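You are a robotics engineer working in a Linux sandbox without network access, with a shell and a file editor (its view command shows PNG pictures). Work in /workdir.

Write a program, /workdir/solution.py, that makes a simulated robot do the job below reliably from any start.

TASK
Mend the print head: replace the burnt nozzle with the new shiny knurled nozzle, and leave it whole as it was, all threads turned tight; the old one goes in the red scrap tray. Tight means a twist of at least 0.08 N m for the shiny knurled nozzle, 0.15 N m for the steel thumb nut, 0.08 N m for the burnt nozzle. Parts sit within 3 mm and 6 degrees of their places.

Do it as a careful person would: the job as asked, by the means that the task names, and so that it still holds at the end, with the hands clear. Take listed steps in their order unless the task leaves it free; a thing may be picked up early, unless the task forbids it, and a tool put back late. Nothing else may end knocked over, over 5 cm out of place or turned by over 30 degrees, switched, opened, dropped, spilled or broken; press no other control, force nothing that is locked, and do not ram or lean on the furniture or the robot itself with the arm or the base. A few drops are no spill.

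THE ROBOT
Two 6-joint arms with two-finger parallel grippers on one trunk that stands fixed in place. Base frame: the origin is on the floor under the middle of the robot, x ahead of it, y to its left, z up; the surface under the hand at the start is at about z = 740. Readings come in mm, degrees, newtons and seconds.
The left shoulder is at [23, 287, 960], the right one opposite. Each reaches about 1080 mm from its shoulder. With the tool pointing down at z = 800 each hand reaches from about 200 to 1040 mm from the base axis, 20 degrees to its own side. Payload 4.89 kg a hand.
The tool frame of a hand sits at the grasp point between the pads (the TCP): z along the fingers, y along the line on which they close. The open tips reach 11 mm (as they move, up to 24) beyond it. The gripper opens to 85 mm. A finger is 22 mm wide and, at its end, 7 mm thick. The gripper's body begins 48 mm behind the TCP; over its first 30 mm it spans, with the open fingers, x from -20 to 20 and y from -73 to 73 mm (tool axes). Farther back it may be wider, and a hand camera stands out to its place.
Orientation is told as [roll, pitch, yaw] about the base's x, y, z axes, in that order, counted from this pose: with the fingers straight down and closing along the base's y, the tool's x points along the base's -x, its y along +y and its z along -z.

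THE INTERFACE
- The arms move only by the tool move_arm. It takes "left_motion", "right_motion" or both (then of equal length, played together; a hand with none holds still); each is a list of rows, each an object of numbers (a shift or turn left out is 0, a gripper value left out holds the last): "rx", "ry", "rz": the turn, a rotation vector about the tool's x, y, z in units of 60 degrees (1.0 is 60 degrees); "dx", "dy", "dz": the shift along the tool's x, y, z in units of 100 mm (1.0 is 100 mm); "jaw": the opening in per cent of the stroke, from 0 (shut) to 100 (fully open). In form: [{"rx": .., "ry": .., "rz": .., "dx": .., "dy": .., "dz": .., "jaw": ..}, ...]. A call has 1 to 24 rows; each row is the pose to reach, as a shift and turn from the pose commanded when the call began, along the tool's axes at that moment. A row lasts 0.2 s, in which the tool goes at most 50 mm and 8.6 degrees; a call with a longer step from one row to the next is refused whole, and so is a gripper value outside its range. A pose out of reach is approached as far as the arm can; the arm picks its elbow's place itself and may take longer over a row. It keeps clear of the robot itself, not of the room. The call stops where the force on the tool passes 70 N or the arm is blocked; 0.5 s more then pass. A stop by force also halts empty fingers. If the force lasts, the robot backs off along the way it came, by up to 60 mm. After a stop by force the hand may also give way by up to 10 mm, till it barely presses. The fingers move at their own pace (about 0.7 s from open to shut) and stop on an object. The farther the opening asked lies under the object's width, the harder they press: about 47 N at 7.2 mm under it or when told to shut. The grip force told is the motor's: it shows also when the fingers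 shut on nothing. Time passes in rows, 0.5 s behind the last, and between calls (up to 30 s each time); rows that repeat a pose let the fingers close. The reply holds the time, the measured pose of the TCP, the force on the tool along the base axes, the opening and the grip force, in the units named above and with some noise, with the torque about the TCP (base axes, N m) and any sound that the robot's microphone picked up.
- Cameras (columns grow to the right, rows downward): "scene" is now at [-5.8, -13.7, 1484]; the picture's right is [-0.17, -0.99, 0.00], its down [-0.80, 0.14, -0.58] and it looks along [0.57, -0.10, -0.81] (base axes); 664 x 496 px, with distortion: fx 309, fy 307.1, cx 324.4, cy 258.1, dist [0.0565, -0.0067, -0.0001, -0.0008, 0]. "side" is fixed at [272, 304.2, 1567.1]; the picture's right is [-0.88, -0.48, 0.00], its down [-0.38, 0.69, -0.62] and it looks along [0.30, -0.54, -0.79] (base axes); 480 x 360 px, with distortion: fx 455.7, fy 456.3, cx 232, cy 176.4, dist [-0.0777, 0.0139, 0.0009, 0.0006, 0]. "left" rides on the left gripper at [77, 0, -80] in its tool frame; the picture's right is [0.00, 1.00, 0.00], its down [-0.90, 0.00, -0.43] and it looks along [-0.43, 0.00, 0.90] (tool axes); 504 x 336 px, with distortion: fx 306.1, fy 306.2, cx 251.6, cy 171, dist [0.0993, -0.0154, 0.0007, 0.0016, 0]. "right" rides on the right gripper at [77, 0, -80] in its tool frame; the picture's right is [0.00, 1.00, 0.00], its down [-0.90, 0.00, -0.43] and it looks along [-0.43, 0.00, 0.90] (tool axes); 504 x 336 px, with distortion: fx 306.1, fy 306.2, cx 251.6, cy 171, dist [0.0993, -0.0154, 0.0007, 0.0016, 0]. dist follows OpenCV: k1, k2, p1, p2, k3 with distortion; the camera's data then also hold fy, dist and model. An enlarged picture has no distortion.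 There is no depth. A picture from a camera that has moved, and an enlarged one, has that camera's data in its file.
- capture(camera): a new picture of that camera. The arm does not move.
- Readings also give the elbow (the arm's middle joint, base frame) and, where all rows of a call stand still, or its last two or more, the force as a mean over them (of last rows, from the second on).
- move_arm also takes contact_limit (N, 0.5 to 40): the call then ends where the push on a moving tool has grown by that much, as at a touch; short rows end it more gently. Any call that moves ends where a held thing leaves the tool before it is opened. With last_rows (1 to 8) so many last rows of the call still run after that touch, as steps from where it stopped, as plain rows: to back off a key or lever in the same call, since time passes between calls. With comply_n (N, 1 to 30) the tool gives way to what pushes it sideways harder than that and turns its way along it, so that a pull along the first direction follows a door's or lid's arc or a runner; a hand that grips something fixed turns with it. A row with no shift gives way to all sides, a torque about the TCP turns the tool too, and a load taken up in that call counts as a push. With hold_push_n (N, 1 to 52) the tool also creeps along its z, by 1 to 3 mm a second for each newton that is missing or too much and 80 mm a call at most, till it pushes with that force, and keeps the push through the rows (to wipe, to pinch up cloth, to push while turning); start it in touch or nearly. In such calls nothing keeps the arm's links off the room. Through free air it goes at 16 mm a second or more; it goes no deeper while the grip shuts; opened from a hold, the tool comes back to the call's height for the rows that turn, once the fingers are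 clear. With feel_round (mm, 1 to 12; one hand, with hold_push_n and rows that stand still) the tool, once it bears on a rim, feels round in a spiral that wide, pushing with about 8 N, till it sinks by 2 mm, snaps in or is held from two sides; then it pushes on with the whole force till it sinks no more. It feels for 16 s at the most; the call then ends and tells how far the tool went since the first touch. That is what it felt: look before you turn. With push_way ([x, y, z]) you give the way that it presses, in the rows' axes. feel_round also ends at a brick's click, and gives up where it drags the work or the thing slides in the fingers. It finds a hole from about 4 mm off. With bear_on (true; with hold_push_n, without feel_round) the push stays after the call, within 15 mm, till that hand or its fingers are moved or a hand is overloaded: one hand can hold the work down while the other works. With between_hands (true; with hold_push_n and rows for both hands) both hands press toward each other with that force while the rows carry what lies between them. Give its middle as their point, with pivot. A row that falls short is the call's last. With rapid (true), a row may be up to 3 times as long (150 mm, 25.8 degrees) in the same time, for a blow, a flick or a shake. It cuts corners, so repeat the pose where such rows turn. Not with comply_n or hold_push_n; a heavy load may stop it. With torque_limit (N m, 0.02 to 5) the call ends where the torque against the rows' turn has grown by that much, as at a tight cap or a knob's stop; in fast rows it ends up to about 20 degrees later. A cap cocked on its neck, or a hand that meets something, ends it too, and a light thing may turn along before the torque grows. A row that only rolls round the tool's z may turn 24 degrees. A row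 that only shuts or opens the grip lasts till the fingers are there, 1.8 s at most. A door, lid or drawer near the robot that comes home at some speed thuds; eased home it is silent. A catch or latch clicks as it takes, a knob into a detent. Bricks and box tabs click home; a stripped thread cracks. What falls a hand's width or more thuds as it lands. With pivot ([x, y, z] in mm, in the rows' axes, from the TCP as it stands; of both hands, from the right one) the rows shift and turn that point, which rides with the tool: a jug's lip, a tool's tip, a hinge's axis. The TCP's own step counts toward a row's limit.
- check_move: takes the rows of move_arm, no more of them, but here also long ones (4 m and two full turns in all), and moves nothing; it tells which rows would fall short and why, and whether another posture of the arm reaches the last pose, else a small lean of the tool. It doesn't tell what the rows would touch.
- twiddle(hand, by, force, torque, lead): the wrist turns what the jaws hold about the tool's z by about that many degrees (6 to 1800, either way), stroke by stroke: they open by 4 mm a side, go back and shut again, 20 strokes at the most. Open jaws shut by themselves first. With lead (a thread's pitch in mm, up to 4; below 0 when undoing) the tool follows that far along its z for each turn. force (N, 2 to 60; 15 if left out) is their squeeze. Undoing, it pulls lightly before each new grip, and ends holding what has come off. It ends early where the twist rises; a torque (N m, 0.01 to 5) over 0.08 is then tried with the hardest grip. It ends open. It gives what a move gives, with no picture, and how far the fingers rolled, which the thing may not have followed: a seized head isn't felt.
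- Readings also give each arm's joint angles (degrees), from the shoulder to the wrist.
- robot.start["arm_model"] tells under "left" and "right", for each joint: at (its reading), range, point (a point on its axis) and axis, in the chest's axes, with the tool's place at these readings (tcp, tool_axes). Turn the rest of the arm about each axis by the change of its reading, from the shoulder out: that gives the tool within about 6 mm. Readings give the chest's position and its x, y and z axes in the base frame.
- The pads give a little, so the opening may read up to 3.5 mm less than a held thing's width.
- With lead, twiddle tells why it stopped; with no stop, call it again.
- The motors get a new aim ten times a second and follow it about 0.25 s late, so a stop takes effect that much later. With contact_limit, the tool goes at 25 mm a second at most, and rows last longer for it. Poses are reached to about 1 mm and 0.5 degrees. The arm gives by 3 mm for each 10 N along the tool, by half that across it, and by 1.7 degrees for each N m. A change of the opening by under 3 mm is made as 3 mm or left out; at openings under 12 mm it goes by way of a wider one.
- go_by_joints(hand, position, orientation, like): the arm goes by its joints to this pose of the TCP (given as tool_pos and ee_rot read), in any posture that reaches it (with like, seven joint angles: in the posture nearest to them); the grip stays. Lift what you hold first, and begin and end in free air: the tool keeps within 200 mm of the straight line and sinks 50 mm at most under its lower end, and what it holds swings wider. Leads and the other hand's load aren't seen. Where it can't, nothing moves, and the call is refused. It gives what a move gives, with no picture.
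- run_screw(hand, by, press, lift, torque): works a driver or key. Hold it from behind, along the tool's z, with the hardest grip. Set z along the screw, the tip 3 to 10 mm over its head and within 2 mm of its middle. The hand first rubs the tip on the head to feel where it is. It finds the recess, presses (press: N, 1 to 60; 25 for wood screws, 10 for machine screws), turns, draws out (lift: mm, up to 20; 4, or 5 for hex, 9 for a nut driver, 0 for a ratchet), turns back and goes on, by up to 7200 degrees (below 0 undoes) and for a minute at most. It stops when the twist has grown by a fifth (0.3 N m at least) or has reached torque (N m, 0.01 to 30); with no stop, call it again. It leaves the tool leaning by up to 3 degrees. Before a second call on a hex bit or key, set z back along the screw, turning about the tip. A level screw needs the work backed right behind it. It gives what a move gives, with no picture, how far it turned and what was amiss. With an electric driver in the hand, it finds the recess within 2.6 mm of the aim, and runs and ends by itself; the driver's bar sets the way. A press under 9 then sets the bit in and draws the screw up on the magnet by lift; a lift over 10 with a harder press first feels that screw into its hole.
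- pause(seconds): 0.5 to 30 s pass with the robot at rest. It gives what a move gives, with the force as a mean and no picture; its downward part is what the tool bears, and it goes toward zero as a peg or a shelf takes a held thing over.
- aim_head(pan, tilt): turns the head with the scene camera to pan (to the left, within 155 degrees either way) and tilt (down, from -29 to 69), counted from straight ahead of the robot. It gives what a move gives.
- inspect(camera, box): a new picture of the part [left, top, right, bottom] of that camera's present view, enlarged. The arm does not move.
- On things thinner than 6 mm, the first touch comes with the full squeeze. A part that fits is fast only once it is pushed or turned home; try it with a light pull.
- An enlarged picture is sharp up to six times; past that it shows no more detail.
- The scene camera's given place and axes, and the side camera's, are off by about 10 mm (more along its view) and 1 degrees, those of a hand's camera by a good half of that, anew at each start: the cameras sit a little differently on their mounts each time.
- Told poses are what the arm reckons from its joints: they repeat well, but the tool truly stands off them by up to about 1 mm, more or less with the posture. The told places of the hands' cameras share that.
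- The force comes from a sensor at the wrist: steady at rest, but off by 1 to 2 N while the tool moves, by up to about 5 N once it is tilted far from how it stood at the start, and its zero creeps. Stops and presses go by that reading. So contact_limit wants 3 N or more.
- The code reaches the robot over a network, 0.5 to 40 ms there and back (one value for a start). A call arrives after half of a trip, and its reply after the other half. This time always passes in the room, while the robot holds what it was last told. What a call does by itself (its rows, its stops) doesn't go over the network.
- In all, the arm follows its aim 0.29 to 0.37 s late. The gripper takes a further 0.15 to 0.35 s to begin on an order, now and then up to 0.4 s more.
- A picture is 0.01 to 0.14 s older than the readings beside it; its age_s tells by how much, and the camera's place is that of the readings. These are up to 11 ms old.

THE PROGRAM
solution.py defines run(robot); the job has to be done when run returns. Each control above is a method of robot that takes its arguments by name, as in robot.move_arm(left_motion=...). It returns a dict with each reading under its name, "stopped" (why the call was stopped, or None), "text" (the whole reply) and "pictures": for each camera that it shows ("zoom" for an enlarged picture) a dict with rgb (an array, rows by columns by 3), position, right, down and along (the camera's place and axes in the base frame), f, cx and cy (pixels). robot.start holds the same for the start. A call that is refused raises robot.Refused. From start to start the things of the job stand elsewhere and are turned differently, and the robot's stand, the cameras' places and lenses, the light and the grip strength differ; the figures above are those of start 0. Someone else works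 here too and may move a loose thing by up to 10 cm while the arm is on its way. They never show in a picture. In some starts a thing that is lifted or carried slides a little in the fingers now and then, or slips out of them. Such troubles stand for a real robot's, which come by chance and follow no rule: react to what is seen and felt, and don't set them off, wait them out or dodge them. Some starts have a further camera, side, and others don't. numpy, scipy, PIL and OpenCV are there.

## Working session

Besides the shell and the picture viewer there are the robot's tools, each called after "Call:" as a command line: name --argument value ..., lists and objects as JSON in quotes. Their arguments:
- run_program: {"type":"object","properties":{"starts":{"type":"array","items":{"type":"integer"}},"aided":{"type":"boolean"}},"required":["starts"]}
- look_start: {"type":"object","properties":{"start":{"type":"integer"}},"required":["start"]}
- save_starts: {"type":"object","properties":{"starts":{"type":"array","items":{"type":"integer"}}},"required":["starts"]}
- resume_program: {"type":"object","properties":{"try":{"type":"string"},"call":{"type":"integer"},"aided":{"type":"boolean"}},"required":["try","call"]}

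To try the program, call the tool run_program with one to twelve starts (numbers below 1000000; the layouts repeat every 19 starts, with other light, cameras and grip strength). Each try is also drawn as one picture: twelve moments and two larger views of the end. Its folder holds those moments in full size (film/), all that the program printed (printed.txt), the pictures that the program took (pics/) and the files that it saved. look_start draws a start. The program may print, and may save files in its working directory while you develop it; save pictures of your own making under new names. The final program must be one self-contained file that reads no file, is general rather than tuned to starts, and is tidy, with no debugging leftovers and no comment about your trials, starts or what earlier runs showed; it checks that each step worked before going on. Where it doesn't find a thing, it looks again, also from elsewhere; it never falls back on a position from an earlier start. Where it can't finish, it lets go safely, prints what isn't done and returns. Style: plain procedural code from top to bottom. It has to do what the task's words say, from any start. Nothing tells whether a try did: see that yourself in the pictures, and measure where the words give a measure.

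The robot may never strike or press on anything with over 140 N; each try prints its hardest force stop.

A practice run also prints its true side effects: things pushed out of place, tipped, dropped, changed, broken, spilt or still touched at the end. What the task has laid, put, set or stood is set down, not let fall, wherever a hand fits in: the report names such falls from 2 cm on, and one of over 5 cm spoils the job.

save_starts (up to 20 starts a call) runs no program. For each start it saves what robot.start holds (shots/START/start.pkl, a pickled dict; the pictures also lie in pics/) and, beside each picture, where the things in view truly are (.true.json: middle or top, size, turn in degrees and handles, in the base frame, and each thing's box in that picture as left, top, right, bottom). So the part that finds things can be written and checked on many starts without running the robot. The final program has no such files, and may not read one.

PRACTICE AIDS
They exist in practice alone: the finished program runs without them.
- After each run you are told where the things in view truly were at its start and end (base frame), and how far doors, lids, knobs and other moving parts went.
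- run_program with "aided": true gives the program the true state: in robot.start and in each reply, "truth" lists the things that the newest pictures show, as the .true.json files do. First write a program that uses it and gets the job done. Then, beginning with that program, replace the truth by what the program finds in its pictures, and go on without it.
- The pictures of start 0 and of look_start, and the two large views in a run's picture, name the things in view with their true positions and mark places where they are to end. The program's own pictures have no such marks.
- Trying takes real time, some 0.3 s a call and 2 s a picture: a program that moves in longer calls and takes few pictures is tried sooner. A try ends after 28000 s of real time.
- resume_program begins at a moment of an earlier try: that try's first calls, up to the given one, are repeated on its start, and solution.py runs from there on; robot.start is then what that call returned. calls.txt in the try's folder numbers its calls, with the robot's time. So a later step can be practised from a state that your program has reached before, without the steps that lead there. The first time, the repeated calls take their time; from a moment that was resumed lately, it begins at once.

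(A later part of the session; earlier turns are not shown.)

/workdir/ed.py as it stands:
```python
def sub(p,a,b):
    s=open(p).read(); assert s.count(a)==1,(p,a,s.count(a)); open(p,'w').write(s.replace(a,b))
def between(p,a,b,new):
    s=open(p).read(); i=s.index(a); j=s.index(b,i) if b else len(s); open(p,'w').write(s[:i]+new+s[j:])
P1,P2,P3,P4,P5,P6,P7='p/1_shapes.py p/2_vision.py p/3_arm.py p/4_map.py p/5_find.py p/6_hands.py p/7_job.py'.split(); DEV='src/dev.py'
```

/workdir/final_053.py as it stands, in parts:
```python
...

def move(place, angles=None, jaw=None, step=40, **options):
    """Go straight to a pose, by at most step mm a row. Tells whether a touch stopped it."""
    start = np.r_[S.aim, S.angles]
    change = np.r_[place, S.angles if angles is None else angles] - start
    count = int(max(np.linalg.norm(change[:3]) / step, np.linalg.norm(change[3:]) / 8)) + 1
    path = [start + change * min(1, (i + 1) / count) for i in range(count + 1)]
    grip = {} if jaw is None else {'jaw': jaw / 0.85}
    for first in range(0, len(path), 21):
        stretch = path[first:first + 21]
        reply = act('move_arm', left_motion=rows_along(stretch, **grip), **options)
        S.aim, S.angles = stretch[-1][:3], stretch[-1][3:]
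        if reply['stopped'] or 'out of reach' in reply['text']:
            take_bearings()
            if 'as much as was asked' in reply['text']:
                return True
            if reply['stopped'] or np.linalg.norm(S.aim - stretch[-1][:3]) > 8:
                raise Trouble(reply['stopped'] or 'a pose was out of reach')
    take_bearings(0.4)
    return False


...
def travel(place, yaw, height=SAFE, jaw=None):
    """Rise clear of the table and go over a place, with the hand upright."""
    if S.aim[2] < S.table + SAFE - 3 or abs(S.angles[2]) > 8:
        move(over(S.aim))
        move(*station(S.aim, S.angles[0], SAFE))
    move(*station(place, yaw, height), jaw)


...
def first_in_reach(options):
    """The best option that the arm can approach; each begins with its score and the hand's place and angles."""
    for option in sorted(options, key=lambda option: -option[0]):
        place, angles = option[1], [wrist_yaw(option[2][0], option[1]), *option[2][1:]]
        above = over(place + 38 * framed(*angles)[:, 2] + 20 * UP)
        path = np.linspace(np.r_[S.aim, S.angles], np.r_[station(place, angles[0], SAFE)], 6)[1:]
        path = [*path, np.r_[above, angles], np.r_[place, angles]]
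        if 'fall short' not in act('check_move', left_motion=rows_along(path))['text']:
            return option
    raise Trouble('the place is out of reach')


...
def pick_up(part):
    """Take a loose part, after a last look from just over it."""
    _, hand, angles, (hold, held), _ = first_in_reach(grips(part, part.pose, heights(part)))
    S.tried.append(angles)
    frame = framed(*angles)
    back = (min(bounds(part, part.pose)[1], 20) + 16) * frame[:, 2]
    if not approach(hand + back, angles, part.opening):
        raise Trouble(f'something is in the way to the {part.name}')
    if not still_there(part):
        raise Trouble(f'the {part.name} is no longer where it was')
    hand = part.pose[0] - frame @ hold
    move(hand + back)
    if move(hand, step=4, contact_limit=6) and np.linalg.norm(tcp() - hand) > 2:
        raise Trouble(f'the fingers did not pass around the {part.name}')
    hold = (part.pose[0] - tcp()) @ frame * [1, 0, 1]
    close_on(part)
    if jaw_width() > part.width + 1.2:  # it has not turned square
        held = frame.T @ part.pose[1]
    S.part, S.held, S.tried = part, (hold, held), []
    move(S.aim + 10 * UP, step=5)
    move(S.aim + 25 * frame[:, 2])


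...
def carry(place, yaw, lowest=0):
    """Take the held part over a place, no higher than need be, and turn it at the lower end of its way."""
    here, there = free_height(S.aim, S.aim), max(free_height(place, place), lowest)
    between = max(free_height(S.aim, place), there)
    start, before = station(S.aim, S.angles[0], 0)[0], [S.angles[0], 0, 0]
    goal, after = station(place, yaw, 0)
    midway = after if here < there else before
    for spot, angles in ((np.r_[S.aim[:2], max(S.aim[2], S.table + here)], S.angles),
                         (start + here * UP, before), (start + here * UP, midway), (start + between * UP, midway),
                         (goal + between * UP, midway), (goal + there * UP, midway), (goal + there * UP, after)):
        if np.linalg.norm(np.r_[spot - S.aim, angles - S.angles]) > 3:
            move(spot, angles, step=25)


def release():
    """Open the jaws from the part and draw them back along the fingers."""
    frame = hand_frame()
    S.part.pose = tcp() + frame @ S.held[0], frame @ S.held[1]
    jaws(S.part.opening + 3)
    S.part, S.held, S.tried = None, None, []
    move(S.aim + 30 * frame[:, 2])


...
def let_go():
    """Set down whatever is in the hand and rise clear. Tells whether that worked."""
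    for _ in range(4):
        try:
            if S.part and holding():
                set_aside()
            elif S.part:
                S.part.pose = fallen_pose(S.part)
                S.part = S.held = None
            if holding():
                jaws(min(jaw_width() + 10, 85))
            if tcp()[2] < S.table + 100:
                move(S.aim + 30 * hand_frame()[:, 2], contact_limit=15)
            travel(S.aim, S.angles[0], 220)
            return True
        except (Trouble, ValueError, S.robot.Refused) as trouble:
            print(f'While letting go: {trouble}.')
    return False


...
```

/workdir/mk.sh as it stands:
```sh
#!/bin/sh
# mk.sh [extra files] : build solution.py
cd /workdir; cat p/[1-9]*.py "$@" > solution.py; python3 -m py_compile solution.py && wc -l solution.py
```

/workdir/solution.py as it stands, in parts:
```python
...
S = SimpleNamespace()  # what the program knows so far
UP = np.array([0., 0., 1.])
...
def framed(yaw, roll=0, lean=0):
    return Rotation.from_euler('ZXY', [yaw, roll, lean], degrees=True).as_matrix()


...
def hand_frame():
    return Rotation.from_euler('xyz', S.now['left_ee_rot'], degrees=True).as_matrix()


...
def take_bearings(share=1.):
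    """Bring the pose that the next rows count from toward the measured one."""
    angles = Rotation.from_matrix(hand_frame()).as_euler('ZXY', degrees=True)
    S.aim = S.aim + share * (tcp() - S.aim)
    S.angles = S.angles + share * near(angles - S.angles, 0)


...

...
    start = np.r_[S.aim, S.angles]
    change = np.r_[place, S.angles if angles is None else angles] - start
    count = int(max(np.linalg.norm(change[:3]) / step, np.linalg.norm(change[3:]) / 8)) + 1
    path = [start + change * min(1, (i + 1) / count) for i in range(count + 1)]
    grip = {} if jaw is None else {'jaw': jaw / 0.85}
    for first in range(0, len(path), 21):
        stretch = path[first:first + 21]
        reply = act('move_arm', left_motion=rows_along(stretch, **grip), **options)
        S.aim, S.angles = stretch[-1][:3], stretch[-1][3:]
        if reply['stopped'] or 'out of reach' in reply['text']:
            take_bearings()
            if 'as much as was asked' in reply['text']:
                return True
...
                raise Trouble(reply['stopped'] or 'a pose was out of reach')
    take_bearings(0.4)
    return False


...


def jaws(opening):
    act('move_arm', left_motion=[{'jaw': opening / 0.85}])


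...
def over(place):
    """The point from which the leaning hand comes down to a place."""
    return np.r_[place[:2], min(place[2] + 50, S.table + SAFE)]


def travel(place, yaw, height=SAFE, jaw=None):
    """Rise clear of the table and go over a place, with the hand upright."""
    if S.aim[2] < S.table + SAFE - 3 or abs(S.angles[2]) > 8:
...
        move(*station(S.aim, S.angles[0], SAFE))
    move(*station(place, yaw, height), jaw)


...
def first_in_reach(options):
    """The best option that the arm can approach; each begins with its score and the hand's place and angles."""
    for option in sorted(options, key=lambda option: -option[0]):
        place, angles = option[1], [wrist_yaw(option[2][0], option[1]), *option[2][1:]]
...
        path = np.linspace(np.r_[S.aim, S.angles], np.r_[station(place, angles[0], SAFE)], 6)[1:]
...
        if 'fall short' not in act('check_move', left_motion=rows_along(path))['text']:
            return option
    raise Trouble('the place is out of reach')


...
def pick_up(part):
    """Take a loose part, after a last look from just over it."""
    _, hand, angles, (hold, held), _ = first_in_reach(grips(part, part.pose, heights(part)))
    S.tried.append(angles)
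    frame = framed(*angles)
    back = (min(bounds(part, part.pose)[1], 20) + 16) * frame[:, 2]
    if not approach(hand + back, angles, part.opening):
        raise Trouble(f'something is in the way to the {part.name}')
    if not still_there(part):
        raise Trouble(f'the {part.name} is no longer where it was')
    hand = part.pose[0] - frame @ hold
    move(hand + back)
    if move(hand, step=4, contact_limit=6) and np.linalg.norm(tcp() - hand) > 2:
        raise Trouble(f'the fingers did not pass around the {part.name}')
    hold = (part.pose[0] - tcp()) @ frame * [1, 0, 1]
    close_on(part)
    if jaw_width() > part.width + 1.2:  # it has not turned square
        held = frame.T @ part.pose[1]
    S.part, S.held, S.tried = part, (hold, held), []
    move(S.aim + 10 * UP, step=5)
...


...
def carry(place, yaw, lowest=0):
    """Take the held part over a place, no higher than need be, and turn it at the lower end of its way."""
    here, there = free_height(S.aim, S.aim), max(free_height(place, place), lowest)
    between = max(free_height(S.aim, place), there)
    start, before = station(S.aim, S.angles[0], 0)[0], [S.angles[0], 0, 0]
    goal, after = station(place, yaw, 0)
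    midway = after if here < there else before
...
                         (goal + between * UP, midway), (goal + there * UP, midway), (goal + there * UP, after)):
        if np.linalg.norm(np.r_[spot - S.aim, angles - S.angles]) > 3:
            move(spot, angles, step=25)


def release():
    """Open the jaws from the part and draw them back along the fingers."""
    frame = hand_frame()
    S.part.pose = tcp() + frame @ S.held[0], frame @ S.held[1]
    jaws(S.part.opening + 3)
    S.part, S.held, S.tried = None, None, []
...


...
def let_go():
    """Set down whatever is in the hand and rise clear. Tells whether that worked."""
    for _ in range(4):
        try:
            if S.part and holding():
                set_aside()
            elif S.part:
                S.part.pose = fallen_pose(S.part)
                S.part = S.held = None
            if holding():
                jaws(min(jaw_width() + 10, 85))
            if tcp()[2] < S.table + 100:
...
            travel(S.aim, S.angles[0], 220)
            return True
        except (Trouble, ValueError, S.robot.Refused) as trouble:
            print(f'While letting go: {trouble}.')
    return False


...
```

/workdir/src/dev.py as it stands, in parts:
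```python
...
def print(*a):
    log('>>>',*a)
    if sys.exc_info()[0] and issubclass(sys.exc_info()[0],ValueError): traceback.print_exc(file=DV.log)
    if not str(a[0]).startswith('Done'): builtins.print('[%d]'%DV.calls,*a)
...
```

```bash
cd /workdir && python3 - <<'EOF'
exec(open('ed.py').read())
sub(P3,'''def move(place, angles=None, jaw=None, step=40, **options):
    """Go straight to a pose, by at most step mm a row. Tells whether a touch stopped it."""
''','''def move(place, angles=None, jaw=None, step=40, slack=8, **options):
    """Go straight to a pose, by at most step mm a row and to within slack of it. Tells whether a touch stopped it."""
''')
sub(P3,"np.linalg.norm(S.aim - stretch[-1][:3]) > 8:","np.linalg.norm(S.aim - stretch[-1][:3]) > slack:")
sub(P3,'''def jaws(opening):''','''def withdraw(place, **options):
    """Draw the hand away toward a place, as far as the arm can."""
    move(place, slack=np.inf, **options)


def jaws(opening):''')
sub(P3,"        move(over(S.aim))\n","        withdraw(over(S.aim))\n")
sub(P3,'''        above = over(place + 38 * framed(*angles)[:, 2] + 20 * UP)
''','''        behind = place + 42 * framed(*angles)[:, 2]
''')
sub(P3,"path = [*path, np.r_[above, angles], np.r_[place, angles]]","path = [*path, *(np.r_[spot, angles] for spot in (over(behind + 20 * UP), behind, place))]")
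sub(P6,"    move(S.aim + 25 * frame[:, 2])\n","    withdraw(S.aim + 25 * frame[:, 2])\n")
sub(P6,"    move(S.aim + 30 * frame[:, 2])\n","    withdraw(S.aim + 30 * frame[:, 2])\n")
sub(P6,'''    for spot, angles in ((np.r_[S.aim[:2], max(S.aim[2], S.table + here)], S.angles),
                         (start + here * UP, before),''','''    if S.aim[2] < S.table + here - 3:
        withdraw(np.r_[S.aim[:2], S.table + here], step=25)
    for spot, angles in ((start + here * UP, before),''')
sub(P7,"move(S.aim + 30 * hand_frame()[:, 2], contact_limit=15)","withdraw(S.aim + 30 * hand_frame()[:, 2], contact_limit=15)")
EOF
cat > src/probe.py <<'EOF'


def run(robot):
    vars(S).update(robot=robot, now=robot.start, table=740., aim=np.zeros(3), angles=np.zeros(3), part=None, held=None)
    take_bearings()
    print(let_go(), S.aim, S.angles, S.now['left_joint angles'])
EOF
./mk.sh src/probe.py; awk 'length>120' solution.py; diff final_053.py solution.py | head -90
```

```text
1434 solution.py
357,358c357,358
< def move(place, angles=None, jaw=None, step=40, **options):
<     """Go straight to a pose, by at most step mm a row. Tells whether a touch stopped it."""
---
> def move(place, angles=None, jaw=None, step=40, slack=8, **options):
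>     """Go straight to a pose, by at most step mm a row and to within slack of it. Tells whether a touch stopped it."""
372c372
<             if reply['stopped'] or np.linalg.norm(S.aim - stretch[-1][:3]) > 8:
---
>             if reply['stopped'] or np.linalg.norm(S.aim - stretch[-1][:3]) > slack:
377a378,382
> def withdraw(place, **options):
>     """Draw the hand away toward a place, as far as the arm can."""
>     move(place, slack=np.inf, **options)
> 
> 
398c403
<         move(over(S.aim))
---
>         withdraw(over(S.aim))
419c424
<         above = over(place + 38 * framed(*angles)[:, 2] + 20 * UP)
---
>         behind = place + 42 * framed(*angles)[:, 2]
421c426
<         path = [*path, np.r_[above, angles], np.r_[place, angles]]
---
>         path = [*path, *(np.r_[spot, angles] for spot in (over(behind + 20 * UP), behind, place))]
1089c1094
<     move(S.aim + 25 * frame[:, 2])
---
>     withdraw(S.aim + 25 * frame[:, 2])
1108,1109c1113,1115
<     for spot, angles in ((np.r_[S.aim[:2], max(S.aim[2], S.table + here)], S.angles),
<                          (start + here * UP, before), (start + here * UP, midway), (start + between * UP, midway),
---
>     if S.aim[2] < S.table + here - 3:
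>         withdraw(np.r_[S.aim[:2], S.table + here], step=25)
>     for spot, angles in ((start + here * UP, before), (start + here * UP, midway), (start + between * UP, midway),
1121c1127
<     move(S.aim + 30 * frame[:, 2])
---
>     withdraw(S.aim + 30 * frame[:, 2])
1368c1374
<                 move(S.aim + 30 * hand_frame()[:, 2], contact_limit=15)
---
>                 withdraw(S.aim + 30 * hand_frame()[:, 2], contact_limit=15)
1422a1429,1434
> 
> 
> def run(robot):
>     vars(S).update(robot=robot, now=robot.start, table=740., aim=np.zeros(3), angles=np.zeros(3), part=None, held=None)
>     take_bearings()
>     print(let_go(), S.aim, S.angles, S.now['left_joint angles'])
```

Call:
resume_program --try "053_start424" --call 202

```text
start 424: the program ran to its end; ended at 707 s after 4 calls; force stops 0; side effects: none; picture: runs/055_start424/film.png
truly, at the start (base frame, mm): cooling duct middle [515.0, 141.0, 824.0], turned -90.0 degrees; shiny knurled nozzle middle [370.0, 107.0, 747.0], turned 146.0 degrees; silicone sock middle [515.0, 163.0, 831.0], turned -90.0 degrees; steel thumb nut middle [515.0, 109.0, 826.0], turned -90.0 degrees; burnt nozzle middle [515.0, 163.0, 831.0], turned -90.0 degrees; red scrap tray top [395.0, 230.0, 744.0], turned -90.0 degrees; ring gear middle [560.0, -90.0, 746.0], turned -90.0 degrees; sun gear middle [442.0, -80.0, 776.0], turned -90.0 degrees; hand crank middle [440.0, -177.0, 757.0], turned -94.0 degrees; planet gear middle [373.0, -120.0, 751.0], turned -79.0 degrees; planet gear middle [373.0, -45.0, 751.0], turned -90.0 degrees; gearbox base middle [555.0, -276.0, 769.0], turned -90.0 degrees; planet gear middle [373.0, -195.0, 751.0], turned -68.0 degrees; nozzle stand middle [400.0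, 55.0, 752.0], turned -90.0 degrees; print head leaflet middle [801.0, 83.0, 873.0], turned -93.0 degrees; scrap tray middle [395.0, 230.0, 752.0], turned -90.0 degrees
truly, at the end (base frame, mm): cooling duct middle [624.0, 172.0, 750.0], turned -30.0 degrees; shiny knurled nozzle middle [422.0, 110.0, 748.0], turned 72.0 degrees; silicone sock middle [487.0, 31.0, 752.0], turned -45.0 degrees; steel thumb nut middle [606.0, 110.0, 747.0], turned 75.0 degrees; burnt nozzle middle [395.0, 230.0, 761.0], turned -46.0 degrees; red scrap tray top [395.0, 230.0, 744.0], turned -90.0 degrees; nozzle stand middle [400.0, 55.0, 752.0], turned -90.0 degrees; scrap tray middle [395.0, 230.0, 752.0], turned -90.0 degrees; planet gear middle [373.0, -45.0, 751.0], turned -90.0 degrees; sun gear middle [442.0, -80.0, 776.0], turned -90.0 degrees; planet gear middle [373.0, -120.0, 751.0], turned -79.0 degrees; ring gear middle [560.0, -90.0, 746.0], turned -90.0 degrees; brass thumb nut middle [445.0, -475.0, 748.0], turned 90.0 degrees; skate bearing middle [370.0, -433.0, 755.0], turned -90.0 degrees; bearing stand middle [370.0, -460.0, 748.0], turned -90.0 degrees; brass thumb nut middle [445.0, -415.0, 748.0], turned 90.0 degrees
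True [397.96 138.16 960.16] [1.32391791e+02 0.00000000e+00 4.00000000e-02] [22.0, -3.9, 0.0, 121.5, 117.7, 89.9, 154.3]
```

```bash
cd /workdir && ./mk.sh && cp solution.py final_056.py && wc -l solution.py && python -c "import ast;ast.parse(open('solution.py').read())" && diff final_053.py final_056.py; grep -n "probe\|savefig\|imwrite\|open(" solution.py
```

```text
1428 solution.py
1428 solution.py
357,358c357,358
< def move(place, angles=None, jaw=None, step=40, **options):
<     """Go straight to a pose, by at most step mm a row. Tells whether a touch stopped it."""
---
> def move(place, angles=None, jaw=None, step=40, slack=8, **options):
>     """Go straight to a pose, by at most step mm a row and to within slack of it. Tells whether a touch stopped it."""
372c372
<             if reply['stopped'] or np.linalg.norm(S.aim - stretch[-1][:3]) > 8:
---
>             if reply['stopped'] or np.linalg.norm(S.aim - stretch[-1][:3]) > slack:
377a378,382
> def withdraw(place, **options):
>     """Draw the hand away toward a place, as far as the arm can."""
>     move(place, slack=np.inf, **options)
> 
> 
398c403
<         move(over(S.aim))
---
>         withdraw(over(S.aim))
419c424
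<         above = over(place + 38 * framed(*angles)[:, 2] + 20 * UP)
---
>         behind = place + 42 * framed(*angles)[:, 2]
421c426
<         path = [*path, np.r_[above, angles], np.r_[place, angles]]
---
>         path = [*path, *(np.r_[spot, angles] for spot in (over(behind + 20 * UP), behind, place))]
1089c1094
<     move(S.aim + 25 * frame[:, 2])
---
>     withdraw(S.aim + 25 * frame[:, 2])
1108,1109c1113,1115
<     for spot, angles in ((np.r_[S.aim[:2], max(S.aim[2], S.table + here)], S.angles),
<                          (start + here * UP, before), (start + here * UP, midway), (start + between * UP, midway),
---
>     if S.aim[2] < S.table + here - 3:
>         withdraw(np.r_[S.aim[:2], S.table + here], step=25)
>     for spot, angles in ((start + here * UP, before), (start + here * UP, midway), (start + between * UP, midway),
1121c1127
<     move(S.aim + 30 * frame[:, 2])
---
>     withdraw(S.aim + 30 * frame[:, 2])
1368c1374
<                 move(S.aim + 30 * hand_frame()[:, 2], contact_limit=15)
---
>                 withdraw(S.aim + 30 * hand_frame()[:, 2], contact_limit=15)
249:    probes = (pixels[:, None] + normals[:, None] * steps[:, None] * scale).astype(np.float32)
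251:    gradient = np.dstack([cv2.remap(gradient[..., k], probes, None, cv2.INTER_LINEAR) for k in range(6)])
257:    return points, normals / scale, probes[best], clear[best] * peak[best]
```

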